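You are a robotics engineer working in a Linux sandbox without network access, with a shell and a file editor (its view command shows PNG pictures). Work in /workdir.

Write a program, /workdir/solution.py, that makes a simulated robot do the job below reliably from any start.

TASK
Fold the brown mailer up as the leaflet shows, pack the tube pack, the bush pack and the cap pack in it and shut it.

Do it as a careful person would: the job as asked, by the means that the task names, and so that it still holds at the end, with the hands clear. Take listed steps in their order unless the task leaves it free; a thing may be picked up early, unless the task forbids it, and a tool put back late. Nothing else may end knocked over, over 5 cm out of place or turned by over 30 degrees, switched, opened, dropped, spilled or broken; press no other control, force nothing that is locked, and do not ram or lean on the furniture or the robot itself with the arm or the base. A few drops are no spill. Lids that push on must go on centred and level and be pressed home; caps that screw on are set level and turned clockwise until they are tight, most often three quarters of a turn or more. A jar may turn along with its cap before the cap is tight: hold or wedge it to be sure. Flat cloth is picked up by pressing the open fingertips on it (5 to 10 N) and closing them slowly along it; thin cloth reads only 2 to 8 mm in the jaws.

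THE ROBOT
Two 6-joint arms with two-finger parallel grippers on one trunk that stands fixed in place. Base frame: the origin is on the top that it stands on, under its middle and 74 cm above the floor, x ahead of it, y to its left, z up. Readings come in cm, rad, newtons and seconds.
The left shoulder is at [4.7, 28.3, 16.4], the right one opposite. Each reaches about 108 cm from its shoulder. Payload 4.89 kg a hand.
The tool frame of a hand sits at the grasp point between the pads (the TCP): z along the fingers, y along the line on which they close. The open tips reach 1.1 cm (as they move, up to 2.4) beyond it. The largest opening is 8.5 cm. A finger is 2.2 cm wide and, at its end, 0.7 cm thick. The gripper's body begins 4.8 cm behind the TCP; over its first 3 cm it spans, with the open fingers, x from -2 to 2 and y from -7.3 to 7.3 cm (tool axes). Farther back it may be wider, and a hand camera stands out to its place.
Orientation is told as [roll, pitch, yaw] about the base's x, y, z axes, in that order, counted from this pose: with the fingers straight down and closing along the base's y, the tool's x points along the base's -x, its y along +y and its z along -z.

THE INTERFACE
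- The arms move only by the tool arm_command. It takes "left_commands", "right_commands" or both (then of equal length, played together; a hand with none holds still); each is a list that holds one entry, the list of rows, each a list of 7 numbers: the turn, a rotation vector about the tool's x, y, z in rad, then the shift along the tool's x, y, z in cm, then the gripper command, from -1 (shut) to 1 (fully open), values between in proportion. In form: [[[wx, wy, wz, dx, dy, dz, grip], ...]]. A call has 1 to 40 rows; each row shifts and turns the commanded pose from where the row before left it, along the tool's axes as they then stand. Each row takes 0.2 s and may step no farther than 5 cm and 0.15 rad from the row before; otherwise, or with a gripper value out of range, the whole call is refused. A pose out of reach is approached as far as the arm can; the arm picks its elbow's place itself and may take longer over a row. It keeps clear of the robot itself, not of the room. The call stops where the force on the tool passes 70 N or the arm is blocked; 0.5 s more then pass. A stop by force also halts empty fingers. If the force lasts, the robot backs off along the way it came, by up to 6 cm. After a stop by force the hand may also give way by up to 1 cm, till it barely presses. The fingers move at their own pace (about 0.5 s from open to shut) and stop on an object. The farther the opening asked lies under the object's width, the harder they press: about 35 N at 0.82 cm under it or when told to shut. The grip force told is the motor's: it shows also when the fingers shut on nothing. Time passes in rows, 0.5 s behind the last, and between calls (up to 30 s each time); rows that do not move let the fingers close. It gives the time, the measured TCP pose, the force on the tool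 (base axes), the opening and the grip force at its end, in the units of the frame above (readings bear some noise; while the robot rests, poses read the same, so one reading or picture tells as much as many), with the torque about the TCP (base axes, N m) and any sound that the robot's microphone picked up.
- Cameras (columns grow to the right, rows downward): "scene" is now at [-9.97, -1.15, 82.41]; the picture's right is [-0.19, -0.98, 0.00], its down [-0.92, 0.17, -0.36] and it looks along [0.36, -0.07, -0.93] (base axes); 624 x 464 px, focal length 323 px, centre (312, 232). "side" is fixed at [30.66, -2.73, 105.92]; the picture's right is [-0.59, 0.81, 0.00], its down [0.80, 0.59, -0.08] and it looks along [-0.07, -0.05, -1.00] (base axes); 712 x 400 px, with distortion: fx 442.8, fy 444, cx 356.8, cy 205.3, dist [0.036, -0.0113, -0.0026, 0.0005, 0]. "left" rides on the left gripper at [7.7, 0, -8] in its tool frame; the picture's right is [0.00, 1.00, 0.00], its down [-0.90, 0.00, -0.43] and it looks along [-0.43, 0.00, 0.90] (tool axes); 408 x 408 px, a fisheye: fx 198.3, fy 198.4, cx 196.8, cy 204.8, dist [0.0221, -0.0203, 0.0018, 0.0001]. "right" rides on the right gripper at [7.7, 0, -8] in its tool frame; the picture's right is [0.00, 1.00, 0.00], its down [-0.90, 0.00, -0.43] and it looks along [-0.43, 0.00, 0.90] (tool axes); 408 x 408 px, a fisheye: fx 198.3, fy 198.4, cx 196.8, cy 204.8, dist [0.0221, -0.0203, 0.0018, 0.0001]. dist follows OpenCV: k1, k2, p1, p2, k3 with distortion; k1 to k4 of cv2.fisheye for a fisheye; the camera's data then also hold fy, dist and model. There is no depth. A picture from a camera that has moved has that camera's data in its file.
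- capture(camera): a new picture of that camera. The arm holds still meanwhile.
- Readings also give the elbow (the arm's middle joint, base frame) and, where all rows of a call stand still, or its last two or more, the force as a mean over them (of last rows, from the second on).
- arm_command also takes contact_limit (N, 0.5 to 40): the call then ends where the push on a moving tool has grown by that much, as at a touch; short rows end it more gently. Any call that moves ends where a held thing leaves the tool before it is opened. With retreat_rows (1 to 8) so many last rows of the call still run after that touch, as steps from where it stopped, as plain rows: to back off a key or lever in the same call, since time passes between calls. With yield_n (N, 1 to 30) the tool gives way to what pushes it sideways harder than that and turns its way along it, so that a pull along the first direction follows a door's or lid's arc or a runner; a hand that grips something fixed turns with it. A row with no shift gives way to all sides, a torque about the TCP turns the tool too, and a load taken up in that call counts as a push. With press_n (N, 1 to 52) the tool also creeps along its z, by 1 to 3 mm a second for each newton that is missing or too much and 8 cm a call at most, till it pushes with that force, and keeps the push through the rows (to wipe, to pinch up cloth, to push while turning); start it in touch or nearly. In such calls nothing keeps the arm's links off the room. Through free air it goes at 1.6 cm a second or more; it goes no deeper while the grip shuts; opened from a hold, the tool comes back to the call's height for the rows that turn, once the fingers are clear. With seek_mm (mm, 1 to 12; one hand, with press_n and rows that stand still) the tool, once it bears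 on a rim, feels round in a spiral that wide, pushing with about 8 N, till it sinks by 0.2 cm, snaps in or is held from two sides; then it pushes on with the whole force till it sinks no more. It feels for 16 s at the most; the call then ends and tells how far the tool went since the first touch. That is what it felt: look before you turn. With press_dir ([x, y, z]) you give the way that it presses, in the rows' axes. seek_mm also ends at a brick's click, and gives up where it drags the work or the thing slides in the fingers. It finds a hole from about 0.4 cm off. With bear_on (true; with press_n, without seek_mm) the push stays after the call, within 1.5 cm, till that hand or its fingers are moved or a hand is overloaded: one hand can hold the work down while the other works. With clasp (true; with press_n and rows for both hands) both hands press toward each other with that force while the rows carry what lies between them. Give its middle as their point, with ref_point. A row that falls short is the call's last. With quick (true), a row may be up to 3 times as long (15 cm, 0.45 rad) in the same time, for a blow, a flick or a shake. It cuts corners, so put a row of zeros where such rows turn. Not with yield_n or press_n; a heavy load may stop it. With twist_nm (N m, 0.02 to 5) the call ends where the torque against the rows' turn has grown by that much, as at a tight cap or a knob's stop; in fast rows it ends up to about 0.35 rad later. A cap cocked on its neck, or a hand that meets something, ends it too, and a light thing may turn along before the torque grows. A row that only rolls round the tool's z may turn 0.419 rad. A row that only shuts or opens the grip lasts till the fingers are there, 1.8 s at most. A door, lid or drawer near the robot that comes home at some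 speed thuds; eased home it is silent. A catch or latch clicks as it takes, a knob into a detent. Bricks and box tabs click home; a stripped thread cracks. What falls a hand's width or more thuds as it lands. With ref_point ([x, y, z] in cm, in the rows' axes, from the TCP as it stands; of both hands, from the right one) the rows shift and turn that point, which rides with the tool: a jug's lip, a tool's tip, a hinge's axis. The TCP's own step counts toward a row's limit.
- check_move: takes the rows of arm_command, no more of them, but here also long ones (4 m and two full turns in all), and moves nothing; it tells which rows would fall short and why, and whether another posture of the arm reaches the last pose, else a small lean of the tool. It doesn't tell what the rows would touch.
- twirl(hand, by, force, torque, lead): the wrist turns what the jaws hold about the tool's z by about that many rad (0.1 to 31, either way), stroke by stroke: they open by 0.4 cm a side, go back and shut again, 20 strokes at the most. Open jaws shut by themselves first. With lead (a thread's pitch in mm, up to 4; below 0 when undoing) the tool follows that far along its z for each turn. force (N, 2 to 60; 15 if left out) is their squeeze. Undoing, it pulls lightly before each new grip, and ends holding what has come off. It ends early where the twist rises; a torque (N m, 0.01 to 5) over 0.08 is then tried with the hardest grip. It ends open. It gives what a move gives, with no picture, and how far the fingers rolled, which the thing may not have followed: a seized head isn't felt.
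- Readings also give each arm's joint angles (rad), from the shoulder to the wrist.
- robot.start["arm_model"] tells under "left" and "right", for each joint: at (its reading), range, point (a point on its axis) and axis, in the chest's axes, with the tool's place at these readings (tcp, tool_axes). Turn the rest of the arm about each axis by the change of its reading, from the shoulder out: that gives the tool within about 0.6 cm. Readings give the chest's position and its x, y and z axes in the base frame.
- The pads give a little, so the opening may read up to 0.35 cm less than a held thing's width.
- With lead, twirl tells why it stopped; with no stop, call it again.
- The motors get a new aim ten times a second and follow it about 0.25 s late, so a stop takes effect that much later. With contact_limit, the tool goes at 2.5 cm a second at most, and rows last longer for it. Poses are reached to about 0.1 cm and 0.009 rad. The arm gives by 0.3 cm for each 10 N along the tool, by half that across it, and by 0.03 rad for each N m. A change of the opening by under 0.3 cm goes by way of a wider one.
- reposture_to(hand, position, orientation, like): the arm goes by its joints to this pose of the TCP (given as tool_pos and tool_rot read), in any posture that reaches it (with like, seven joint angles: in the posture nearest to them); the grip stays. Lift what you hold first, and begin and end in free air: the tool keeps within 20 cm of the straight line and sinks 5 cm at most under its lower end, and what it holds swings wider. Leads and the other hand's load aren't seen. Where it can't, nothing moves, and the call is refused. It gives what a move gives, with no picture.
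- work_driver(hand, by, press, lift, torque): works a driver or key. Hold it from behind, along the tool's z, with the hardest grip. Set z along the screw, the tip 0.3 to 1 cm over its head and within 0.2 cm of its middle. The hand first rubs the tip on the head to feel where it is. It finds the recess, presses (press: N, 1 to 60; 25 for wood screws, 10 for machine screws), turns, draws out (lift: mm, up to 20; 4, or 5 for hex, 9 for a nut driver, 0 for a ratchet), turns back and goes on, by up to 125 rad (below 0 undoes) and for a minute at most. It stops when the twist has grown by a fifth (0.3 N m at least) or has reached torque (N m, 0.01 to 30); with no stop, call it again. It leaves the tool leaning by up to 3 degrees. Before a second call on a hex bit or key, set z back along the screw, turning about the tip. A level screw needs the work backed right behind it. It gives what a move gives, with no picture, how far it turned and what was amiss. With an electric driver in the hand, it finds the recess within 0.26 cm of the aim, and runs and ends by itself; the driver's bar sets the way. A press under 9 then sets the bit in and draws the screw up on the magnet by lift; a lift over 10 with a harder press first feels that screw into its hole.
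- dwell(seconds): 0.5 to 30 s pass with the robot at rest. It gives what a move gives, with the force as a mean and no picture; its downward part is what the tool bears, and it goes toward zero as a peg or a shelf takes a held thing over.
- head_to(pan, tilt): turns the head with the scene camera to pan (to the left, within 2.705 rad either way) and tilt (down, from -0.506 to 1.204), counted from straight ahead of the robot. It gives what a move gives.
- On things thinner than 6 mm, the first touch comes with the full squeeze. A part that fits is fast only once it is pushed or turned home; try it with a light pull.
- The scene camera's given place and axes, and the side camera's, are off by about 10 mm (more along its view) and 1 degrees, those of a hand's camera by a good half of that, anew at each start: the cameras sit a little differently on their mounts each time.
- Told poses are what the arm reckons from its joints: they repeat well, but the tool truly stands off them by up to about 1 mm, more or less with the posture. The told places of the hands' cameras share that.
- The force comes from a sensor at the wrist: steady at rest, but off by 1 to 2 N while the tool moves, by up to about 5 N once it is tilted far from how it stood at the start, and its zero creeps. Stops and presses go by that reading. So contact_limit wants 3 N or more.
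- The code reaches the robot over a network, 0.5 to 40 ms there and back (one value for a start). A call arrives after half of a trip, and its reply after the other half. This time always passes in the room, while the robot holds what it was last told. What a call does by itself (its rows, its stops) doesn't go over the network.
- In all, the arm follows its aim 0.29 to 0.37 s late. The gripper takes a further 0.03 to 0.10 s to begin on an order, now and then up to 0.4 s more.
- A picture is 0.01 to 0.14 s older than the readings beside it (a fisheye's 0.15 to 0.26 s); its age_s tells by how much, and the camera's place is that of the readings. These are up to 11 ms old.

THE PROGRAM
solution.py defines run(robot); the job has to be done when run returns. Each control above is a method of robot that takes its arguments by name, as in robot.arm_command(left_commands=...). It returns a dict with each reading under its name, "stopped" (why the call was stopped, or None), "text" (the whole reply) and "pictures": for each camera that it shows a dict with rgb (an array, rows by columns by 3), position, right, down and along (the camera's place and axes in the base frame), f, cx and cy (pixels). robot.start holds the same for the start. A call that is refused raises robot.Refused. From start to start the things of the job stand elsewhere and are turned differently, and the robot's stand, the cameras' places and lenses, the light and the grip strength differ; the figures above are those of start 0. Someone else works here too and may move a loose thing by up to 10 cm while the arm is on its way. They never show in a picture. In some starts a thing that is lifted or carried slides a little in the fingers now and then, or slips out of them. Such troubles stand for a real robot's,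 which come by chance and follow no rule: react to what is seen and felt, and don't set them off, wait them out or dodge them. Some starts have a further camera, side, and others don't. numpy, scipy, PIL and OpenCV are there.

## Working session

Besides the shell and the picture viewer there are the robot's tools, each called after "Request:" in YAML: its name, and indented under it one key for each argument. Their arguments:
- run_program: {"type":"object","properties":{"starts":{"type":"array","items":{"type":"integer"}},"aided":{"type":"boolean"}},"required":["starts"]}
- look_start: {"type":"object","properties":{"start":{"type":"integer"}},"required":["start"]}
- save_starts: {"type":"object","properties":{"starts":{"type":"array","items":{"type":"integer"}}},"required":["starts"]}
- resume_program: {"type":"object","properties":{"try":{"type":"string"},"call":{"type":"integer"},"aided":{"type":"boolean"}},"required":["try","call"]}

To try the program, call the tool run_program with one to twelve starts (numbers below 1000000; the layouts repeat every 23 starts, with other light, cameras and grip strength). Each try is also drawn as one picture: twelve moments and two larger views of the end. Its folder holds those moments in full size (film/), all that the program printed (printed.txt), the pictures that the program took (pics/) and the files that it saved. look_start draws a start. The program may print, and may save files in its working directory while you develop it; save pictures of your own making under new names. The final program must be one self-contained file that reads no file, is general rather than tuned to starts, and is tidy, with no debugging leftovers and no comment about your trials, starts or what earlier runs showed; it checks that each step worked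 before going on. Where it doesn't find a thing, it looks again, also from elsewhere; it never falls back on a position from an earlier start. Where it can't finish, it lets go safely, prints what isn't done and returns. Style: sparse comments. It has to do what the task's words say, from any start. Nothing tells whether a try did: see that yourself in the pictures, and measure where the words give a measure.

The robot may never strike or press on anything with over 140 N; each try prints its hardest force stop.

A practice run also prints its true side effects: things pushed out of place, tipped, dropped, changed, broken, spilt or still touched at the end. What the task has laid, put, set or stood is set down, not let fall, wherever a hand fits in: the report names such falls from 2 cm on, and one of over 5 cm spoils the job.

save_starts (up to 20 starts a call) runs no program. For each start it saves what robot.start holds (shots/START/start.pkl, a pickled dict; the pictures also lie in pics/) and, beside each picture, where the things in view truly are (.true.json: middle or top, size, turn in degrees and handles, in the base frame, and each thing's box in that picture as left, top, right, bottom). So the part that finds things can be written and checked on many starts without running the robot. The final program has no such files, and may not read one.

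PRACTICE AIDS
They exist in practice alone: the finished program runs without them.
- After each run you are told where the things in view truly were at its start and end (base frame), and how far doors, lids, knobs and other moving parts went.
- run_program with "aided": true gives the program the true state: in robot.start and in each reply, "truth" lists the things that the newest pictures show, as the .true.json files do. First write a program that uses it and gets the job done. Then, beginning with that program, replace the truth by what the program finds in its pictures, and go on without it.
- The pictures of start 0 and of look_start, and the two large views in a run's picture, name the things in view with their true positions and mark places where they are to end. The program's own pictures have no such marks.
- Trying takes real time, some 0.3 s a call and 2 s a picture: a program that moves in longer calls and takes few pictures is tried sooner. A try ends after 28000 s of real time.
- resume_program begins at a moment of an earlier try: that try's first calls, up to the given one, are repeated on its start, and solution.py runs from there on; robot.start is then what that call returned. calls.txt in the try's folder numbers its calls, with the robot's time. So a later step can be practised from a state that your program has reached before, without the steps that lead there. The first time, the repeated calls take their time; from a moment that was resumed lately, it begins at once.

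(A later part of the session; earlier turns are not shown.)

```bash
cd /workdir/src; cat core.py
```

```text
"""Fold a FEFCO 0427 mailer, pack three small packs in it and shut it. Lengths in cm, angles in degrees."""
import re
from collections import namedtuple
from itertools import product

import cv2
import numpy as np
from scipy.spatial import cKDTree
from scipy.spatial.transform import Rotation as Rot


class Stuck(Exception):
    """A step could not be done."""


def A(*v):
    return np.array(v, float)


def unit(v):
    return np.asarray(v, float) / np.linalg.norm(v)


def cs(deg):
    return np.cos(np.radians(deg)), np.sin(np.radians(deg))


def rot(axis, deg):
    x, y, z = unit(axis)
    K = np.array([[0, -z, y], [z, 0, -x], [-y, x, 0]])
    c, s = cs(deg)
    return np.eye(3) + s * K + (1 - c) * K @ K


def wrap(deg, period=360):
    return (deg + period / 2) % period - period / 2


X, Y, UP = np.eye(3)
DOWN = np.diag([-1.0, 1.0, -1.0])
SIDE = {'left': 1, 'right': -1}


def other(h):
    return 'left' if h == 'right' else 'right'


def jaws(cm):
    return float(np.clip(cm / 4.25 - 1, -1, 1))


def tip_len(grip):
    return float(np.interp(grip, [-1, -0.5, 0, 0.5, 1], [2.4, 2.33, 2.1, 1.7, 1.1]))


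def by_tips(p, R, gap):
    """A pose is (TCP, axes, grip); this one is given by its fingertips."""
    return p - R[:, 2] * tip_len(jaws(gap)), R, jaws(gap)


def shifted(pose, d):
    return pose[0] + d, pose[1], pose[2]


# ---------------------------------------------------------------- arms

LIMITS = np.array([[-2.967, 2.967], [-1.658, 1.955], [0.035, 2.862], [-1.152, 4.765], [-2.967, 2.967], [-3.054, 3.054]])
FAR = 45.5
POST = [(A(0, 0, 0), A(0, 0, 5), 4.5), (A(-7, 0, 10), A(5, 0, 10), 3), (A(-1, 0, 10), A(-14, 0, 75), 2.5)]


def posture(h, p, R):
    """Joint angles (elbow up) and link capsules for a tool pose, or None."""
    mirror = A(1, -SIDE[h], 1)
    z, x = R[:, 2] * mirror, R[:, 0] * mirror
    w, base = p * mirror - 24.22 * z, A(6, -42, 16.4)
    d = w - base
    r2 = d[0] ** 2 + d[1] ** 2 - 13.4 ** 2
    if r2 < 1:
        return None
    q1 = np.arctan2(d[1], d[0]) - np.arctan2(13.4, np.sqrt(r2))
    f, n = A(np.cos(q1), np.sin(q1), 0), A(-np.sin(q1), np.cos(q1), 0)
    q5 = np.arccos(np.clip(z @ n, -1, 1))
    k = np.cross(z, n) / max(np.sin(q5), 1e-6)
    c = w - 10 * k
    a, b = (c - base) @ f, c[2] - base[2]
    cq = (a * a + b * b - 42.5 ** 2 - 39.2 ** 2) / (2 * 42.5 * 39.2)
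    if abs(cq) > 1:
        return None
    q3 = np.arccos(cq)
    q2 = np.arctan2(a, b) - np.arctan2(39.2 * np.sin(q3), 42.5 + 39.2 * cq)
    q4 = (q2 + q3 + np.arctan2(k[2], k @ f) - 1.8 + np.pi) % (2 * np.pi) + 1.8 - np.pi
    q6 = np.arctan2(np.cross(-k, x) @ z, -k @ x)
    e = base + 42.5 * (np.sin(q2) * f + np.cos(q2) * UP)
    links = [(base - 10 * UP, base + 2 * UP, 6), (base + 3.8 * n, base + 15.8 * n, 6), (base + 13.8 * n, e + 13.8 * n, 5),
             (e + 2.7 * n, e + 14.7 * n, 5.5), (e + 0.7 * n, c - 12.7 * n, 3.8), (c - 14.7 * n, c - 0.7 * n, 4),
             (c - k, c + 11 * k, 4), (w - 2 * z, w + 12 * z, 4)]
    return A(q1, q2, q3, q4, q5, q6), [(u * mirror, v * mirror, r) for u, v, r in links]


def hand_capsules(p, R, grip):
    g = (grip + 1) * 2.125
    parts = [((0, -1.5, -12), (0, -1.5, -8), 3), ((0, 1.5, -12), (0, 1.5, -8), 3), ((7.7, 0, -10), (4, 0, -13), 2.2)]
    for s in (-1, 1):
        parts += [((0, s * 4.3, -8), (0, s * (g + 1.8), -3), 1.8),
                  ((0, s * (g + 0.3), -2), (0, s * (g + 0.3), 1.2 - 0.3 * g), 1.1)]
    return [(p + R @ A(*a), p + R @ A(*b), r) for a, b, r in parts]


def capsules(h, pose):
    arm = posture(h, *pose[:2])
    return (arm[1] if arm else []) + hand_capsules(*pose)


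def keep_off(h, pose):
    """An arm's capsules, grown by the room that the robot keeps between its arms."""
    return [(a, b, r + 2.7) for a, b, r in capsules(h, pose)]


def gaps(U, V):
    """Clearances between two lists of capsules."""
    a, b, r = (np.array(x)[:, None] for x in zip(*U))
    c, d, q = (np.array(x)[None] for x in zip(*V))
    u, v, w = b - a, d - c, a - c
    uu, vv, uv = (u * u).sum(-1) + 1e-9, (v * v).sum(-1) + 1e-9, (u * v).sum(-1)
    uw, vw = (u * w).sum(-1), (v * w).sum(-1)
    s = np.clip((uv * vw - vv * uw) / (uu * vv - uv * uv + 1e-9), 0, 1)
    t = np.clip((uv * s + vw) / vv, 0, 1)
    s = np.clip((uv * t - uw) / uu, 0, 1)
    return np.linalg.norm(w + s[..., None] * u - t[..., None] * v, axis=-1) - r - q


def margin(h, pose, around=()):
    """Room left (cm) to the joint limits, the robot itself, the table, what stands at its far side, and further capsules."""
    arm = posture(h, *pose[:2])
    if arm is None:
        return -50.0
    q, c = arm[0], arm[1] + hand_capsules(*pose)
    own = gaps(c[5:], c[:5])
    far = min(max(0.81 * (FAR - p[0]) + 0.59 * p[2], p[2] - 26.5) - r for a, b, r in c[4:] for p in (a, b))
    return min(20 * np.minimum(q - LIMITS[:, 0], LIMITS[:, 1] - q).min() - 0.6, 20 * (min(q[4], np.pi - q[4]) - 0.3),
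               own[:3, :3].min() - 4.3, own[3:, :3].min() - 3.7, own[3:, 4].min() - 3, far,
               gaps(c, POST + list(around)).min() - 1, min(min(a[2], b[2]) - r for a, b, r in c[4:11]) - 0.5)


class Leg:
    """Straight piece of a tool path; it rolls the way round that keeps the last joint in its range."""

    def __init__(self, h, a, b):
        self.a, self.b = a, b
        Q = a[1].T @ b[1]
        n = np.cross(UP, Q[:, 2])
        self.swing = n / (np.linalg.norm(n) + 1e-12) * np.arccos(np.clip(Q[2, 2], -1, 1))
        Q = Rot.from_rotvec(-self.swing).as_matrix() @ Q
        self.roll = np.arctan2(Q[1, 0], Q[0, 0])
        if abs(self.roll) > 0.3:
            arms = [posture(h, *self.at(f)[:2]) for f in np.linspace(0, 1, 7)]
            if all(arms) and np.abs(np.diff([q[5] for q, _ in arms])).max() > 3:
                self.roll -= np.copysign(2 * np.pi, self.roll)

    def at(self, f):
        R = Rot.from_rotvec(self.swing * f) * Rot.from_rotvec(UP * self.roll * f)
        return self.a[0] + (self.b[0] - self.a[0]) * f, self.a[1] @ R.as_matrix(), float(self.b[2])

    def rows(self, step, turn):
        need = max(np.linalg.norm(self.b[0] - self.a[0]) / step, np.hypot(np.linalg.norm(self.swing), self.roll) / turn)
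        return max(1, int(np.ceil(need - 1e-6)))


def path_margin(h, way, around=(), enough=-49):
    least, rolls = 50, []
    for a, b in zip(way, way[1:]):
        leg = Leg(h, a, b)
        for f in np.linspace(0, 1, leg.rows(4, 0.35) + 1)[1:]:
            pose = leg.at(f)
            least = min(least, margin(h, pose, around))
            if least < enough:
                return least
            rolls.append(posture(h, *pose[:2])[0][5])
            if np.ptp(rolls[-2:]) > 3:
                return -50
    return least


def commands(path):
    """The first 40 rows along each hand's poses."""
    def row(a, b):
        return [*map(float, Rot.from_matrix(a[1].T @ b[1]).as_rotvec()), *map(float, a[1].T @ (b[0] - a[0])), b[2]]

    return {h + '_commands': [list(map(row, P, P[1:41]))] for h, P in path.items()}


class Bot:
    """Moves the hands along lists of poses and keeps track of what they were told."""

    def __init__(self, robot):
        self.robot, self.last, self.heard = robot, robot.start, ''
        self.cmd = {h: self.pose(h) for h in SIDE}

    def pose(self, h):
        R = Rot.from_euler('xyz', self.last[h + '_tool_rot']).as_matrix() @ DOWN
        return A(*self.last[h + '_tool_pos']), R, jaws(self.opening(h))

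    def opening(self, h):
        return self.last[h + '_opening']

    def force(self, h):
        return A(*self.last[h + '_ft_force'])

    def wait(self, seconds):
        self.last = self.robot.dwell(seconds=seconds)
        self.heard += ''.join(re.findall(r'heard:.*', self.last['text']))

    def over(self, h, pose, z):
        """Way to a pose that crosses over at height z or above."""
        now = self.cmd[h]
        return [shifted(now, UP * max(0, z - now[0][2])), shifted(pose, UP * max(0, z - pose[0][2])), pose]

    def go(self, h, way, **kw):
        self.move({h: way}, **kw)

    def trace(self, ways, step, turn):
        path = {h: [self.cmd[h]] for h in ways}
        for i in range(max(map(len, ways.values()))):
            legs = {h: Leg(h, path[h][-1], way[min(i, len(way) - 1)]) for h, way in ways.items()}
            n = max(leg.rows(step, turn) for leg in legs.values())
            for h, leg in legs.items():
                path[h] += [leg.at(j / n) for j in range(1, n + 1)]
        return path

    def reaches(self, h, way):
        return 'fall short' not in self.robot.check_move(**commands(self.trace({h: way}, 15, 0.7)))['text']

    def move(self, ways, step=5.0, turn=0.145, **kw):
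        path = self.trace(ways, step, turn)
        poses = zip(*(path.get(h, [self.cmd[h]] * len(next(iter(path.values())))) for h in SIDE))
        apart = [gaps(*map(capsules, SIDE, pair)).min() for pair in poses]
        if min(apart) < min(0, apart[0] - 0.3):
            raise Stuck('the arms would meet')
        self.play(path, **kw)
        for h in SIDE:
            p, R, _ = self.pose(h)
            off, load = np.linalg.norm(p - self.cmd[h][0]), max(0, np.linalg.norm(self.force(h)) - 2.5)
            if off > min(2.2, 0.22 + load / 8) or not load and Rot.from_matrix(R.T @ self.cmd[h][1]).magnitude() > 0.02:
                self.cmd[h] = p, R, self.cmd[h][2]
            if off > 2.2 and h in ways:
                raise Stuck('the %s hand fell short of its aim' % h)

    def play(self, path, **kw):
        while (n := min(40, len(next(iter(path.values()))) - 1)) > 0:
            self.last = self.robot.arm_command(**commands(path), **kw)
            self.heard += ''.join(re.findall(r'heard:.*', self.last['text']))
            why = self.last['stopped']
            if not why:
                self.cmd.update({h: P[n] for h, P in path.items()})
                path = {h: P[n:] for h, P in path.items()}
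                continue
            n = min(n, int((re.findall(r'row (\d+)', why) or [n])[0]))
            overload = 'passed its limit' in why
            for h in SIDE if overload else path:
                self.cmd[h] = *self.pose(h)[:2], (path[h][n] if h in path else self.cmd[h])[2]
            if 'held thing' not in why:
                if overload or 'contact_limit' not in kw:
                    raise Stuck('a hand was blocked')
                return
            path = {h: [Leg(h, self.cmd[h], P[n]).at(f / 4) for f in range(4)] + P[n:] for h, P in path.items()}
```

```bash
cd /workdir/src; sed -n 352,680p job.py
```

```text
        bot, w = self.bot, hand(m)
        self.pin_flap(-m)

        def twist(a, gap=0.5, z=2.8, dv=0):
            c, s = cs(a)
            return self.at(10 + 4.2 * c, -5.9 + 4.2 * s + dv, z, a, gap=gap, m=m)

        first = int(max(0, self.angle(('front ear', m))))
        bot.go(w, bot.over(w, twist(first, 5, 8.5, -1), 9) + [twist(first, 5, dv=-1), twist(first, 2.5, dv=-0.5)], step=4)
        bot.go(w, [twist(first)] + [twist(a) for a in (*range(first, 150, 8), 152)])
        bot.wait(4)
        bot.go(w, [twist(a) for a in range(144, 87, -8)] + [twist(88, 2), twist(88, 2), twist(88, 2, 9),
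                                                           self.at(19, -2, 12, 0, m=m)])
        self.state['front ear', m] = 86

    def steady(self, m):
        """Hold the mailer by its other side while side m is creased."""
        if m > 0:
            self.pin_flap(-1)
        else:
            self.square_up(WORK)

    def crease_inner(self, m):
        self.steady(m)
        bot, w, edge = self.bot, hand(m), self.edge((16.83, -1.5), 0, 6.87, m)
        bot.go(w, bot.over(w, edge(0, 2.2, 6), 11))
        self.lift(w, edge, self.angle(('inner', m)) < 5)

        def push(a):
            c, s = cs(a)
            return self.at(18.2 + 4.8 * c + 0.15 * s, -1.7, 0.15 + 4.8 * s - 0.15 * c, 0, m=m)

        bot.go(w, [self.at(19.5, -1.6, 6, 0, m=m)] + [push(a) for a in (*range(90, 146, 11), 150, 150)], step=2)
        bot.go(w, [self.at(u, -1.7, z, 0, m=m) for u, z in ((16, 5), (19, 5), (23.2, 4.5))], step=2)
        self.state['inner', m] = 73

    def crease_outer(self, m):
        self.steady(m)
        bot, w, edge, z = self.bot, hand(m), self.edge((10.33, -1), 0, 7.33, m), self.ground
        push = 0.35 + 0.2 * self.retry
        bot.go(w, bot.over(w, self.at(23.2, -1, 4.5, 0, m=m), 0) + [self.at(23.2, -1, 1, 0, m=m), edge(0, -1, z + 0.5)], step=2)
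        bot.go(w, land(edge(0, -0.8, z)) + [edge(0, push, z)] * 2, step=0.12)
        bot.go(w, [edge(a, push + 0.002 * a, z) for a in (*np.arange(1.5, 16, 2), *range(18, 89, 5))])
        bot.go(w, [edge(88, -2), edge(88, -7), edge(88, -7, 5)], step=3)
        self.state['outer', m] = 42

    def hold_lid(self):
        """The right hand draws the lid forward and holds it, and with it the back wall, upright."""
        def pose(v, z, gap=8.5, pitch=0):
            return self.at(-4.5, v - gap / 2, z, 180, pitch=pitch, gap=gap)

        def leave():
            way = [pose(6.2, 20.5, 0, 4), pose(8.3, 20.5, 4), pose(8.3, 20.5, 4), pose(8.3, 27, 4), self.at(-22, -1, 26, 180)]
            self.bot.go('right', way, step=3)

        self.free('right')
        self.centre()
        self.approach(lambda: {'right': pose(21.5, 24)}, 28)
        way = [(21.5, 17.5), (17, 17.5), (13, 19.5), (6.5, 20.5), (6.5, 20.5, 6), (6.5, 20.5, 3.5), (6.5, 20.5, 1.5),
               (6.35, 20.5, 0), (6.35, 20.5, 0), (6.2, 20.25, 0, 4), (6.2, 20.25, 0, 4)]
        self.bot.go('right', [pose(*x) for x in way], step=2)
        self.check_pinch('right')
        self.state['back'] = 86
        self.look()
        return leave

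    def roll(self, m):
        """Roll the inner wall over the ears, keep it loosely between the pads and seat its tabs with the palm."""
        bot, w = self.bot, hand(m)
        leave_lid = self.hold_lid() if m > 0 else self.steady(m)

        def P(u, z, lean=0, gap=0.9, finger=1, v=2.5):
            (c, s), half = cs(lean), finger * max(gap, 1) / 2
            return self.at(u - half * c, v, z + half * s + 0.9, 90, 0, lean, 33, gap, m)

        def seat(u, gap, v):
            press = lambda z: P(u, z, 0, gap, v=v)
            bot.go(w, [press(1.7)] * 2 + [press(0.3)] * 2 + [press(0)] * 2 + [press(-0.3)] * 2, step=0.2)
            depth = -0.3 - np.clip((46 - bot.force(w)[2]) / 30, 0, 1.2)
            bot.go(w, [press(depth)] * 3, step=0.1)
            bot.go(w, [press(1.7)], step=1)

        lead = lambda *x: P(*x, finger=-1)
        bot.go(w, bot.over(w, lead(17.5, 13, 15, 7.5), 14) + [lead(17.5, 9.3, 20, 7.5)])
        bot.go(w, [lead(12.5, 9.3, 33, 7.5), lead(11.3, 8.3, 35, 7.5)] + [lead(10.5, 7.5, 35, gap) for gap in (7.5, 6.3, 5.1, 4.1)]
               + [P(12.1, 5.1, 35, 4.1), P(10.6, 5.1, 30, 4.6), P(10.55, 4.9, 15, 4.2), P(10.55, 4.5, 0, 3.7)], step=1, turn=0.1)
        bot.heard = ''
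        bot.go(w, [P(10.5, z, 0, gap) for z, gap in ((3.8, 2.9), (3.3, 2.2), (2.5, 1.6), (1.7, 1.6), (1.7, 0.7))], step=0.4)
        for u, gap, v in ((10.5, 0.7, 2.5), (10.5, 0.5, 3.3), (10.65, 1.2, 1.8), (10.4, 0.7, 2.5)):
            if bot.heard.count('click') < 2:
                seat(u, gap, v)
        if 'click' in bot.heard:
            seat(10.5, 1.3, 2.5)
        bot.go(w, [P(10.5, 1.7, 0, 2.5)] * 3)
        self.clicks[m] = bot.heard.count('click')
        if not self.clicks[m]:
            self.state.update({('outer', m): 48, ('top', m): 33, ('inner', m): 75})
            raise Stuck('the tabs did not click')
        self.state.update(finished(m))
        if m > 0:
            self.hold_wall()
            leave_lid()
        else:
            bot.go(w, [self.wall_pose(m, 3, back) for back in (0, 0, 8)], step=3)

    def wall_pose(self, m, gap, back=0):
        return self.at(10, -0.35 * back, 3 + back, 90, pitch=20, gap=gap, m=m)

    def hold_wall(self):
        self.bot.go('left', [self.wall_pose(1, gap) for gap in (3, 1.5, 0.5, 0.5)], step=2)
        self.holds['left'] = lambda: self.withdraw('left')
        if self.bot.opening('left') < 0.65:
            raise Stuck('the jaws do not hold the side wall')

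    def square_up(self, x):
        """Hold the finished side wall with the left hand, with the mailer square in front of the robot."""
        if 'left' not in self.holds:
            self.park()
            self.approach(lambda: {'left': self.wall_pose(1, 4, 8)}, 16)
            self.bot.go('left', [self.wall_pose(1, 4)], step=2)
            self.hold_wall()
        now = A(*placed(self.state))
        if np.abs((now - (x, 0, 90)) * (1, 1, 0.3)).max() > 0.6:
            (p, R, grip), Q = self.bot.cmd['left'], rot(UP, 90 - now[2])
            self.bot.go('left', [(A(x, 0, 0) + Q @ (p - now * (1, 1, 0)), Q @ R, grip)], step=1, turn=0.06)
            self.state.update(x=x, y=0, yaw=90)
            self.look()

    # ---- lid

    def fold_tuck(self):
        bot, w = self.bot, 'right'
        self.square_up(WORK - 1)

        def twist(a, gap=0.5, back=0):
            return self.swung(self.at(-3 - 0.6 * back, 7.6, 20.6 + 0.8 * back, 180, 180, 36, gap=gap), 7.6, 18, a - 6)

        first = int(max(0, self.angle('tuck')))
        bot.go(w, bot.over(w, twist(first + 6, 8.5, 7), 27) + [twist(first + 6, 8.5)])
        bot.go(w, [twist(first + 6, 4), twist(first, 1.5), twist(first)] + [twist(a) for a in (*range(first, 110, 8), 112)])
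        bot.wait(2)
        bot.go(w, [twist(a) for a in range(104, 63, -8)] + [twist(62, 2.5), twist(62, 2.5), twist(62, 2.5, 8),
                                                           self.at(-18, -6, 24, 180, pitch=30, gap=2.5)])
        self.state['tuck'] = 62

    def on_lid(self, m, lid, u, ahead, up, back, az, lean, gap):
        """Fingertips beside the lid, which leans forward by so much; the hand comes from above and from az."""
        pose = self.at(u, 5.9 - ahead, 6.65 + up, az + 180, az, lean, gap=gap, m=m)
        return self.swung(shifted(pose, -back * pose[1][:, 2]), 5.9, 6.65, lid)

    def both(self, pose, way, **kw):
        self.bot.move({hand(m): [pose(m, *x) for x in way] for m in (1, -1)}, **kw)

    def crease_wings(self):
        lid = max(0, self.angle('lid'))

        def twist(m, a, gap=0.5, back=0, behind=0):
            a = max(a, np.clip(self.angle(('wing', m)), 0, 60))
            return self.on_lid(m, lid, 9.2 + 2.6 * cs(a)[0], 2.6 * cs(a)[1] - behind, 7, back, -a, 42, gap)

        self.centre()
        self.free(*SIDE)
        self.approach(lambda: {hand(m): twist(m, 0, 6, 6, 0.7) for m in (1, -1)}, 22)
        self.both(twist, [(0, 6, 0, 0.7), (0, 3, 0, 0.5), (0, 1.5), (0,), (0,)] + [(a,) for a in (*range(0, 97, 8), 96)], step=3)
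        self.both(twist, [(a,) for a in range(88, 47, -8)] + [(48, 2.5)] * 2 + [(48, 2.5, 7), (0, 2.5, 7)], step=3)
        self.state.update({('wing', m): 52 for m in (1, -1)})

    def lower_lid(self):
        """With one finger behind the lid and one on a wing, both hands lead the wings in between the walls; the left stays."""
        bot = self.bot

        def hug(m, a, lid, behind=0, back=0, up=7.5):
            c, s = cs(a)
            gap = 2.6 * s + 0.3 + behind
            return self.on_lid(m, lid, 10 + 3 * c, gap / 2 - 0.15 - behind, up, back, 0, 50, gap)

        def leave(m):
            bot.go(hand(m), [hug(m, a, 52) for a in (120, 110, 100, 90)] + [hug(m, 90, 52, 0, 6)], step=2)
            bot.go(hand(m), [self.at(19, -6, 18, 180, 0, 20, gap=3, m=m)])

        self.centre()
        self.free(*SIDE)
        self.approach(lambda: {hand(m): hug(m, 50, max(0, self.angle('lid')), 1.2, 1.5, 11) for m in (1, -1)}, 22)
        lid = max(0, self.angle('lid'))
        self.both(hug, [(50, lid, 1.2, 1.5), (70, lid, 1.2), (90, lid, 1.2), (105, lid, 0.8), (115, lid), (125, lid), (125, lid)], step=1)
        self.both(hug, [(125, a) for a in np.linspace(lid, 54, 12)], step=3)
        self.holds['left'] = lambda: leave(1)
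        self.state.update({'lid': 52, ('wing', 1): 110, ('wing', -1): 90})
        leave(-1)

    def shut(self):
        """Two fingertips, one on the lid and one on the tuck, steer the tuck inside the front wall."""
        bot, w, h = self.bot, 'right', 'left'

        def straddle(lid, tuck, wider=0, back=0):
            way = lambda a: A(-cs(a)[1], cs(a)[0])
            pitch = lid + tuck / 2 - 90
            v, z = A(6.3, 6.65) + 11.47 * way(lid) + (back - 4 * cs(tuck / 2)[1]) * way(pitch)
            return self.at(-2, v, z, 180, pitch=pitch, gap=8 * cs(tuck / 2)[0] + 0.3 + wider)

        def press(lid, gap=7.5):
            c, s = cs(lid)
            return self.at(-2, 6.3 - 7.5 * s + 0.15 * c - gap / 2, 6.8 + 7.5 * c + 0.15 * s, 180, gap=gap)

        def gently(way, limit, step=1):
            bot.go(w, way, step=step, turn=0.08, contact_limit=limit)
            if bot.last['stopped']:
                raise Stuck('the lid is jammed')

        if self.angle('lid') < 36:
            self.lower_lid()
        stop, lid = lambda v, z: self.at(7, v, z, 0, 80, 22), min(self.angle('lid'), 52)
        self.approach(lambda: {w: straddle(lid, 66, 1.5, 5)}, 24)
        gently([straddle(lid - 2, 66, 1.5), straddle(lid, 72)], 15)
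        self.free(h)
        bot.go(h, bot.over(h, stop(10, 6), 22) + [stop(8, 4), stop(7.3, 3)], step=4)
        gently([straddle(*x) for x in ((lid, 90), (53, 105), (56, 110), (61, 110), (67, 108))] + [press(68, 6), press(70)], 15)
        gently([press(a) for a in (80, 88, 92, 92)], 25, 0.4)
        self.state.update({'lid': 94, 'tuck': 85, ('wing', 1): 90})
        self.home = bot.force(w)[2] < 11
        bot.wait(8)
        bot.go(w, [press(a) for a in (88, 80, 60)], step=0.4)
        bot.move({w: [press(40), self.at(-20, -3, 16, 180, gap=8.5)], h: [stop(10, 14), self.at(20, -3, 16, 0, gap=8.5)]})


class Job(Folder):
    """Finds the things, moves the packs and takes the steps in their order."""

    def __init__(self, robot):
        super().__init__(robot)
        self.packs, self.failed, self.todo = {}, [], 'find the mailer'

    def survey(self):
        """Look at the flat blank from two sides; its outline also tells how the cameras sit."""
        bot, mounts = self.bot, self.eyes.mounts
        self.robot.head_to(pan=0, tilt=1.2)
        for _ in range(3):
            bot.move({h: bot.over(h, (A(30, 17 * m, 30), DOWN, -1), 40) for h, m in SIDE.items()})
            first = self.eyes.views()
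            bot.move({h: [self.at(22, -33, 20, 0, 300, 15, m=m, where=(0, 0, 90))] for h, m in SIDE.items()})
            self.views = first + self.eyes.views()
            match, self.state = track_mailer(self.views, {}, mounts=mounts)
            shift = A(*placed(track_mailer(self.views[3:4], self.state)[1])) - placed(track_mailer(first[:1], self.state)[1])
            if match > 0.75 and np.abs(shift[:2]).max() < 0.6:
                self.packs = {name: find_pack(name, self.views) for name in PACKS}
                return
            for mount in mounts.values():
                mount[:] = 0
        raise Stuck('the flat blank is not seen')

    def seek(self, name):
        """Look for a pack all over the table, from one place after another."""
        self.free(*SIDE)
        self.park()
        for x, y, i in ((38, 30, 0), (30, 14, 0), (42, 50, 1), (34, 78, 2)):
            self.bot.move({h: [(A(x, y * m, 34), DOWN, -1)] for h, m in SIDE.items()})
            self.packs[name] = find_pack(name, self.eyes.views())
            if self.packs[name]:
                break
        self.park()
        if not self.packs[name]:
            raise Stuck('the %s pack is not seen' % name)
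        self.packs[name]['z'] = 0.3 * self.inside(name)

    # ---- packs

    def local(self, name):
        """A pack's outline in the mailer's frame."""
        P = outline(name, self.packs[name]) - (self.state['x'], self.state['y'], 0)
        return (P @ rot(UP, self.state['yaw']))[:, :2]

    def inside(self, name):
        return bool(self.clicks[-1] and self.packs[name] and (np.abs(self.local(name).mean(0)) < (9.5, 5.9)).all())

    def packed(self, name):
        return self.inside(name) and np.abs(self.local(name)[:, 0]).max() < 9.1 and self.local(name)[:, 1].min() > -5

    def obstacles(self, name, state=None):
        P = MAILER.place(state or self.state, MAILER.fill[:, :3], MAILER.fill[:, 3].astype(int))
        found = [(p, p, 0.9) for p in P[P[:, 2] > 2]]
        for neighbour, pack in self.packs.items():
            if pack and neighbour != name and not self.inside(neighbour):
                length, width, _ = PACKS[neighbour]
                middle, half = A(pack['x'], pack['y'], -0.5), A(*cs(pack['yaw']), 0) * (length - width) / 2
                found.append((middle - half, middle + half, width / 2))
        return found

    def grasp(self, pack, grip, gap, back=0):
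        z = pack['z'] + 0.35 + 1.1 * abs(cs(grip.tilt)[1])
        p, R, _ = self.at(grip.along, 0, z, grip.cam, grip.cam + 180, grip.tilt, gap=grip.width, where=placed(pack))
        return p - back * R[:, 2], R, jaws(gap)

    def plan_carry(self, name, goals):
        """The way to take a pack to one of the goals that has most room for its cost, or None."""
        pack, around, best = self.packs[name], self.obstacles(name), (-99, None)
        lid = [(p, p, 0) for p in MAILER.place(self.state, MAILER.rim, MAILER.owner) if p[2] > 12]
        needed = lambda cost: max(best[0] + cost, -0.3)
        for grip, idle, h in product(grips(name), range(len(PARKS)), SIDE):
            cost = grip.cost + 0.1 * idle + self.failed.count((name, h, grip))
            if needed(cost) >= 1.5 or pack['z'] and not grip.fits_box:
                continue
            near = around + keep_off(other(h), park_pose(other(h), idle))
            hover, grasp = self.grasp(pack, grip, 8.5, 12 if pack['z'] else 8), self.grasp(pack, grip, grip.width + 2.6)
            room = min(1.5, margin(h, hover, near), 1.5 if pack['z'] else margin(h, grasp, near))
            if needed(cost) >= room:
                continue
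            entry, start, way_in = way_out(h, hover, near)
            for (i, goal), turn, route in product(enumerate(goals), (0, 180, -180), range(len(GATES) + 2)):
                extra = cost + 0.02 * i + 0.7 * (goal['z'] < goals[0]['z']) + 0.1 * (route > 0) + 0.9 * (route > len(GATES))
                if needed(extra) >= min(room, entry) or goal['z'] and not grip.fits_box:
                    continue
                goal = {**goal, 'yaw': pack['yaw'] + wrap(goal['yaw'] - pack['yaw'], 180) + turn}
                end = self.grasp(goal, grip, 6)
                end = gaps(capsules(h, end)[:8], lid).min() + 0.2 if goal['z'] else margin(h, shifted(end, 10 * UP), near)
                if end > needed(extra):
                    least = min(room, entry, end, path_margin(h, self.carry_way(pack, goal, grip, route), near, needed(extra)))
                    if least > needed(extra):
                        best = least - extra, (h, grip, goal, route, way_in[::-1], {h: start, other(h): idle})
        return best[1]

    def carry_way(self, pack, goal, grip, route):
        """Low over the table (route 0), by one of the gates, or high; it ends above the goal."""
        x, y, _ = placed(self.state)
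        side, high = np.sign(pack['y'] - y), route > len(GATES)
        lift = 28 if high else 9.5 if pack['z'] else 2.6
        stops = [(*placed(pack), lift)]
        if 0 < route and not high:
            stops.append((*GATES[route - 1] * (1, side), pack['yaw'], lift))
        if not goal['z']:
```

```bash
cd /workdir/src; cat see.py view.py
```

```text
# ---------------------------------------------------------------- shapes

def blank():
    """Panels as name: (parent, point on the crease, direction away from it, outline).

    The origin is the middle of the base, u runs along the front wall and v towards the lid."""
    def both(half):
        return half + [(-u, v) for u, v in half[::-1]]

    ear = [(10, 6.25), (14.9, 6.25), (15.3, 6.7), (15.3, 10.7), (13, 12), (10, 12.2)]
    panels = {
        'base': (None, (0, 0), (0, 1), both([(10.33, -5.9), (10.33, 5.9)])),
        'front': ('base', (0, -5.9), (0, -1), both([(0.1, -11.2), (0.85, -11.55), (1.2, -12.4), (10, -12.4), (10, -5.9)])),
        'back': ('base', (0, 5.9), (0, 1), both([(10, 5.9), (10, 12.43)])),
        'lid': ('back', (0, 12.43), (0, 1), both([(9.2, 12.43), (9.2, 23.9)])),
        'tuck': ('lid', (0, 23.9), (0, 1), both([(8.6, 23.9), (8.6, 27.5), (8, 29.1), (6.4, 29.75)]))}
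    inner = [(17.51, 5.55), (23.7, 5.25), (23.7, 4.1), (23.95, 4.1), (23.95, 2.2), (23.7, 2.2)]
    sides = {
        'front ear': ('front', 10, [(u, -v) for u, v in ear[::-1]]),
        'back ear': ('back', 10, ear),
        'outer': ('base', 10.33, [(10.33, -6), (16.83, -6), (16.83, 6), (10.33, 6)]),
        'top': ('outer', 16.83, [(16.83, -6), (17.51, -5.55), (17.51, 5.55), (16.83, 6)]),
        'inner': ('top', 17.51, [(u, -v) for u, v in inner] + inner[::-1]),
        'wing': ('lid', 9.2, [(9.2, 12.85), (11, 13.4), (12.3, 14.5), (13.5, 16), (14.5, 17.5), (14.5, 21.4), (9.2, 23.2)])}
    for m, (name, (parent, hinge, outline)) in product((1, -1), sides.items()):
        parent = parent if parent in panels else (parent, m)
        panels[name, m] = parent, (m * hinge, 0), (m, 0), [(m * u, v) for u, v in outline][::m]
    return panels


class Shape:
    """Hinged flat panels. A state holds x, y, z, yaw and the angles of the creases."""

    def __init__(self, panels, thick, step):
        self.panels, self.thick = panels, thick
        rim, normal, along, fill, owner = [], [], [], [], []
        for i, (_, _, _, outline) in enumerate(panels.values()):
            P = np.array(outline, float)
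            for a, b in zip(P, np.roll(P, -1, 0)):
                t, n = unit(b - a), max(1, round(np.linalg.norm(b - a) / step))
                for f in (0, *((np.arange(n) + 0.5) / n)):
                    rim.append((*(a + f * (b - a)), 0))
                    along.append((*t, 0))
                    normal.append((t[1], -t[0], 0) if f else (0, 0, 0))
                    owner.append(i)
            fill += [(*(P.mean(0) + f * (p - P.mean(0))), 0, i) for p in P for f in (0.45, 0.85)]
        self.rim, self.normal, self.along, self.owner, self.fill = map(np.array, (rim, normal, along, owner, fill))

    def frames(self, state):
        F = {None: (rot(UP, state['yaw']), A(state['x'], state['y'], state.get('z', 0) + self.thick / 2))}
        for name, (parent, at, out, _) in self.panels.items():
            R, t = F[parent]
            Q, at = rot((out[1], -out[0], 0), state.get(name, 0)), A(*at, 0)
            F[name] = R @ Q, t + R @ (at - Q @ at)
        return [np.array(x[1:]) for x in zip(*F.values())]

    def place(self, state, points, owner):
        R, t = self.frames(state)
        return np.einsum('nij,...nj->...ni', R[owner], points) + t[owner]

    def faces(self):
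        return np.array([self.rim + s * self.thick / 2 * UP for s in (-1, 1)])

    def mask(self, view, state):
        q = np.round(view.project(self.place(state, self.faces(), self.owner)).clip(-2000, 2000) * 8).astype(np.int32)
        mask = np.zeros(view.rgb.shape[:2], np.uint8)
        for i in range(len(self.panels)):
            low, high = np.ascontiguousarray(q[:, self.owner == i])
            for polygon in (low, high, cv2.convexHull(np.vstack([low, high])) if len(self.panels) == 1 else high):
                cv2.fillPoly(mask, [polygon], 1, shift=3)
        return mask


def box(length, width, height):
    outline = [(a * length / 2, b * width / 2) for a, b in ((1, -1), (1, 1), (-1, 1), (-1, -1))]
    return Shape({'body': (None, (0, 0), (0, 1), outline)}, height, 0.4)


def finished(m):
    """The creases that are locked once side m is rolled over."""
    return {'front': 85, 'back': 85, **{(name, m): 90 for name in ('outer', 'top', 'inner', 'front ear', 'back ear')}}


MAILER = Shape(blank(), 0.3, 0.8)
PACKS = {'tube': (13.5, 3.4, 1.7), 'bush': (7.0, 4.2, 1.7), 'cap': (6.6, 4.2, 1.7)}


# ---------------------------------------------------------------- pictures

def sample(image, q):
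    flat = q.reshape(-1, 2).astype(np.float32)
    flat = np.pad(flat, ((0, -len(flat) % 256), (0, 0))).reshape(-1, 256, 2)
    got = cv2.remap(image, flat, None, cv2.INTER_LINEAR, borderMode=cv2.BORDER_CONSTANT)
    return got.reshape(-1, *image.shape[2:])[:q.size // 2].reshape(*q.shape[:-1], *image.shape[2:])


class View:
    """A picture with its camera; mount is that camera's offset (cm, degrees) from where it is said to be."""

    def __init__(self, name, picture, mount, robot_parts):
        self.name, self.mount = name, mount
        self.rgb = cv2.GaussianBlur(picture['rgb'].astype(np.float32), (0, 0), 0.7)
        self.eye, self.axes = A(*picture['position']), np.array([picture[k] for k in ('right', 'down', 'along')])
        self.f, self.centre = A(picture['f'], picture.get('fy', picture['f'])), A(picture['cx'], picture['cy']) - 0.5
        self.fisheye, self.dist = picture.get('model') == 'fisheye', np.resize([*picture.get('dist', ()), 0, 0, 0, 0, 0], 5)
        rows, cols = self.rgb.shape[:2]
        q = (np.stack(np.meshgrid(np.arange(0, cols, 4), np.arange(0, rows, 4)), -1) + 1.5 - self.centre) / self.f
        r = np.linalg.norm(q, axis=-1, keepdims=True) + 1e-9
        angle = r if self.fisheye else np.arctan(r)
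        rays = np.concatenate([q / r * np.sin(angle), np.cos(angle)], -1).reshape(-1, 3) @ self.axes
        ends = self.eye + rays * (self.eye[2] / np.maximum(-rays[:, 2:], self.eye[2] / 200))
        parts = [c for c, gap in zip(robot_parts, gaps([(self.eye, self.eye, 0)], robot_parts)[0]) if gap > 1]
        clear = gaps([(self.eye, end, 0) for end in ends], parts).min(1) > 0.4
        whole = lambda cells: cv2.resize(cells.reshape(q.shape[:2]).astype(np.float32), (cols, rows)) > 0.9
        self.clear = whole(clear & (r.ravel() < 1.03))
        self.table = self.clear & whole((np.abs(ends[:, 0] - 18) < 15) & (np.abs(ends[:, 1]) < 48) & (ends[:, 2] < 0.1))

    def project(self, P, mount=None):
        m = self.mount if mount is None else mount
        x, y, z = np.moveaxis(((P - self.eye) @ self.axes.T - m[:3]) @ Rot.from_rotvec(np.radians(m[3:])).as_matrix(), -1, 0)
        k = self.dist
        if self.fisheye:
            r = np.hypot(x, y) + 1e-9
            a = np.minimum(np.arctan2(r, z), 1.7)
            s = a * np.polyval([*k[3::-1], 1], a * a) / r
            x, y = x * s, y * s
        else:
            x, y = (np.clip(t / np.maximum(z, 0.1), -2, 2) for t in (x, y))
            r2 = np.minimum(x * x + y * y, 1.6)
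            s = np.polyval([k[4], k[1], k[0], 1], r2)
            x, y = (x * s + 2 * k[2] * x * y + k[3] * (r2 + 2 * x * x), y * s + k[2] * (r2 + 2 * y * y) + 2 * k[3] * x * y)
        return np.stack([x, y], -1) * self.f + self.centre

    def grey(self):
        """Colour of the bare table."""
        seen = self.rgb[self.table]
        plain = seen[(np.ptp(seen, axis=1) < 0.27 * seen.max(1)) & (seen.sum(1) > 150)]
        return np.median(plain, 0) if len(plain) > 500 else None

    def classify(self, grey):
        """Mark where the picture tells anything, how much it looks like card, and each pack's contrast and hue."""
        ramp = lambda x, a, b: np.clip((x - a) / (b - a), 0, 1).astype(np.float32)
        grow = lambda mask, n: cv2.dilate(mask.astype(np.uint8), np.ones((n, n), np.uint8)) > 0
        rgb = self.rgb / grey.astype(np.float32)
        light = rgb.mean(-1) + 0.01
        warm = (rgb[..., 0] - rgb[..., 2]) / (3 * light)
        self.known = (self.clear & ~grow((light < 0.4) & (np.abs(warm + 0.03) < 0.13) | (light < 0.1), 3)).astype(np.float32)
        blue, yellow, glow = -warm * light, (rgb[..., 1] - rgb[..., 2]) / 3, np.log(light.clip(0.5))
        self.card = ramp(warm, 0, 0.18) * ~grow(yellow > 0.22 * light, 5)
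        self.goods = grow(np.maximum(blue, yellow) > 0.22 * light, 15 if self.fisheye else 5)
        self.tones = {'tube': (2.5 * ramp(blue, 0, 0.16), 2 * ramp(blue, 0.04, 0.1)),
                      'bush': (2 * ramp(yellow, 0, 0.3) + glow, 2.5 * ramp(yellow, 0.14, 0.21)),
                      'cap': (3.3 * glow - 2 * ramp(np.abs(warm), 0.08, 0.25), 3 * ramp(np.abs(warm - 0.04), 0.1, 0.06) - 1.8)}
        self.shaded = {**self.tones, 'tube': (2.5 * ramp(-warm, -0.03, 0.17), 2 * ramp(-warm, 0.03, 0.1))}

    def edges(self, state, reach):
        """Points of the mailer's silhouette, their normals in the picture and where the edge is seen along those."""
        shape, faces = MAILER, MAILER.faces()
        P = shape.place(state, faces, shape.owner)
        q = self.project(P)
        n = (self.project(shape.place(state, faces[0] + 0.1 * shape.along, shape.owner)) - q[0]) @ [[0, 1], [-1, 0]]
        n /= np.linalg.norm(n, axis=1, keepdims=True) + 1e-9
        scale = np.linalg.norm(P[0] - self.eye, axis=1) / self.f[0]
        mask, found = shape.mask(self, state).astype(np.float32), []
        for out in (n, -n):
            face = (q * out).sum(-1).argmax(0)
            p = q[face, np.arange(len(n))]
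            free = sample(mask, p + 2 * out) + sample(mask, p + 3.5 * out) < 0.2
            i = np.flatnonzero(free & shape.normal.any(1) & (sample(self.known, p) > 0.5) & (scale > 0.035))
            if not len(i):
                continue
            step = np.clip(reach / scale[i] / 16, 0.35, 2.5)[:, None]
            s = np.arange(-22, 23) * step
            line = p[i, None] + s[..., None] * out[i, None]
            ink, known = sample(self.card, line), sample(self.known, line) > 0.9
            a, b, k = ink[:, 6:-6], ink[:, 7:-5], known[:, 1:-11] & known[:, 6:-6] & known[:, 12:]
            falls = (a >= 0.5) & (b < 0.5) & (ink[:, 1:-11] > 0.6) & (ink[:, 12:] < 0.4) & k
            where = s[:, 6:-6] + step * (a - 0.5) / np.maximum(a - b, 1e-6)
            where = where[np.arange(len(i)), np.where(falls, np.abs(where), 1e3).argmin(1)]
            i, where = i[falls.any(1)], where[falls.any(1)]
            found.append((i, face[i], out[i], (p[i] * out[i]).sum(1) + where, scale[i]))
        return [np.concatenate(x) for x in zip(*found)]


def fit(views, state, spread, reaches, mounts=None):
    """Move the free entries of a state (and the mounts) until the mailer's silhouette lies on the edges seen."""
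    keys, mounts, faces = list(spread), mounts or {}, MAILER.faces()
    x = A(*(state.get(k, 0) for k in keys), *(m for mount in mounts.values() for m in mount))
    prior = np.r_[x[:len(keys)], np.zeros(6 * len(mounts))]
    sigma = A(*spread.values(), *(0.8 if camera == 'scene' else 0.45 for camera in mounts for _ in range(6)))
    unpack = lambda x: ({**state, **dict(zip(keys, x))}, dict(zip(mounts, x[len(keys):].reshape(-1, 6))))
    for reach in reaches:
        seen = [(v, e) for v in views if (e := v.edges(unpack(x)[0], reach)) and len(e[0])]
        if not seen:
            return state

        def misses(x):
            now, mount = unpack(x)
            P = MAILER.place(now, faces, MAILER.owner)
            return np.concatenate([((v.project(P[face, i], mount.get(v.name)) * n).sum(1) - at) * scale
                                   for v, (i, face, n, at, scale) in seen])

        noise = np.concatenate([0.08 + 0.7 * e[4] for _, e in seen])
        r = misses(x)
        J = np.array([(misses(x + 0.01 * e) - r) / 0.01 for e in np.eye(len(x))]).T
        d = np.zeros(len(x))
        for _ in range(6):
            w = 0.25 / noise ** 2 / (1 + ((r + J @ d) / np.maximum(noise, reach / 3)) ** 2) ** 2
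            H = J.T @ (w[:, None] * J) + np.diag(sigma ** -2)
            d = -np.linalg.solve(H, J.T @ (w * r) + (x - prior) / sigma ** 2)
        x = x + d
        for camera, mount in unpack(x)[1].items():
            mounts[camera][:] = mount
    return unpack(x)[0]


def grid(x, y, dx, dy, step):
    return np.stack(np.meshgrid(x + np.arange(-dx, dx + 0.01, step), y + np.arange(-dy, dy + 0.01, step), 0), -1).reshape(-1, 3)


def search(rate, cells, yaws):
    """The best rating over places and turns, and where it is."""
    scores = np.array([rate(cells, rot(UP, yaw)) for yaw in yaws])
    turn, i = np.unravel_index(scores.argmax(), scores.shape)
    return scores.max(), dict(x=cells[i, 0], y=cells[i, 1], yaw=yaws[turn])


def overlap(views, state):
    """Area (cm2) of the mailer's silhouettes that looks like card, less the area that does not; and the area seen."""
    total = np.zeros(2)
    for v in views:
        mask = MAILER.mask(v, state) > 0
        pixel = (np.clip(np.linalg.norm(v.eye - (state['x'], state['y'], 3)), 20, 70) / v.f[0]) ** 2
        known = v.known[mask] * ~v.goods[mask]
        total += pixel * A(((2 * v.card[mask] - 1) * known).sum(), known.sum())
    return total


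def track_mailer(views, state, unsure=(), mounts=None):
    """How well the mailer is seen, and its state refined from the expected one; the unsure creases may be at any angle."""
    pose, results = dict(x=3, y=3, yaw=8), []
    body = MAILER.place({**state, 'x': 0, 'y': 0, 'yaw': 0}, MAILER.fill[::2, :3], MAILER.fill[::2, 3].astype(int))
    locked = [k for m in (1, -1) if state.get(('top', m), 0) > 80 for k in finished(m)]
    aloft = ('lid', ('wing', 1), ('wing', -1)) if state.get('back', 0) > 45 and state.get('lid', 0) < 45 else ()
    guesses = [(grid(24, 0, 22, 26, 1.7), np.arange(-180, 180, 7.5), ())]
    if 'x' in state:
        near = grid(state['x'], state['y'], 12, 12, 1.2), state['yaw'] + np.arange(-30, 31, 6), ()
        guesses[:0] = [(None, None, ())] + [(None, None, aloft)] * bool(aloft) + [near]

    def rate(cells, R):
        return sum(sample((2 * v.card - 1) * v.known, v.project(cells[:, None] + body @ R.T)) for v in views[:3]).sum(1)

    for cells, yaws, bent in guesses:
        now = {**state, **({} if cells is None else search(rate, cells, yaws)[1])}
        for key in (*unsure, *bent):
            now[key] = max(np.arange(0, 111, 7.5), key=lambda a: overlap(views, {**now, key: a})[0] - 0.08 * abs(a - state.get(key, 0)))
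        loose = [k for k in list(MAILER.panels)[1:] if (now.get(k) or 'ear' in k[0] or k in aloft) and k not in locked]
        now = fit(views, now, {**pose, **dict.fromkeys(loose, 1.5)}, (2.5, 1.5), mounts)
        now = fit(views, now, {**pose, **dict.fromkeys(loose, 6)}, (1.2, 0.8, 0.5, 0.4), mounts)
        good, seen = overlap(views, now)
        results.append((good / (seen + 20) - 0.02 * len(results), now))
        if results[-1][0] > 0.8:
            break
    return max(results, key=lambda r: r[0])


def rate_pack(name, views, x, y, z, dx, dy, step):
    """Rates places of a pack by its hue and by the contrast along each side of its top, in a map made of all views."""
    length, width, height = PACKS[name]
    corner, pixel = A(x - dx - 9, y - dy - 9), step / 2
    xy = corner + pixel * np.stack(np.meshgrid(np.arange((2 * dx + 18) / pixel), np.arange((2 * dy + 18) / pixel)), -1)
    total, weight = 0, 1e-3
    for v in views:
        layers = np.dstack([*(v.shaded if z else v.tones)[name], v.clear])
        top, foot = (sample(layers, v.project(np.insert(xy, 2, level, -1))) for level in (z + height, z))
        w = (top[..., 2] > 0.99) * (30 / np.hypot(np.linalg.norm(xy - v.eye[:2], axis=-1), v.eye[2])) ** 2
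        beside = np.where(foot[..., 2] > 0.99, np.minimum(top[..., 0], foot[..., 0]), top[..., 0])
        total, weight = total + w[..., None] * np.dstack([top[..., 0], beside, top[..., 1:]]), weight + w[..., None]
    tone, beside, hue, seen = cv2.split(cv2.GaussianBlur(np.float32(total / weight), (0, 0), 0.7))
    along = np.linspace(-0.8, 0.8, 5 if step > 0.3 else 12)
    sides = np.array([[(a, b) if i else (b, a) for a in along] for i in (0, 1) for b in (-1, 1)])
    inset = np.where(np.abs(sides) == 1, sides, 0) * (0.15 + 0.6 * step)
    sides = sides * (length / 2, width / 2)

    def rate(cells, R):
        read = lambda image, P: sample(image, (cells[:, None, None, :2] + P @ R[:2, :2].T - corner) / pixel)
        contrast = np.tanh(read(tone, sides - inset) - read(beside, sides + inset))
        contrast = (contrast * (0.3 + 0.7 * read(seen, sides + inset))).mean(-1)
        return (contrast.mean(-1) + contrast.min(-1)) / 2 * read(hue, 0.8 * sides).mean((1, 2)).clip(0, 1)
    return rate


def find_pack(name, views, near=None, dx=28, dy=68):
    """Pose of a pack lying on the table or in the mailer, or None."""
    x, y, z = (near['x'], near['y'], near['z']) if near else (18, 0, 0)
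    match, pack = search(rate_pack(name, views, x, y, z, dx, dy, 0.7), grid(x, y, dx, dy, 0.7), np.arange(0, 180, 7.5))
    if match < (0.35 if z else 0.73 if name == 'cap' else 0.48):
        return None
    x, y, yaw = pack.values()
    _, pack = search(rate_pack(name, views, x, y, z, 1, 1, 0.15), grid(x, y, 1.2, 1.2, 0.15), yaw + np.arange(-12, 13, 1.5))
    return {**pack, 'z': z}


class Eyes:
    def __init__(self, robot, bot):
        self.robot, self.bot = robot, bot
        self.mounts = {camera: np.zeros(6) for camera in ('scene', 'left', 'right')}
        self.greys = {}

    def views(self):
        self.bot.wait(0.5)
        parts = POST + [c for h in SIDE for c in capsules(h, self.bot.pose(h))]
        views = [View(c, self.robot.capture(camera=c)['pictures'][c], mount, parts) for c, mount in self.mounts.items()]
        for v in views:
            grey = v.grey()
            first = self.greys.setdefault(v.name, np.full(3, 115.0) if grey is None else grey)
            v.classify(first if grey is None else first * np.clip(grey.sum() / first.sum(), 0.75, 1.3))
        return views
```

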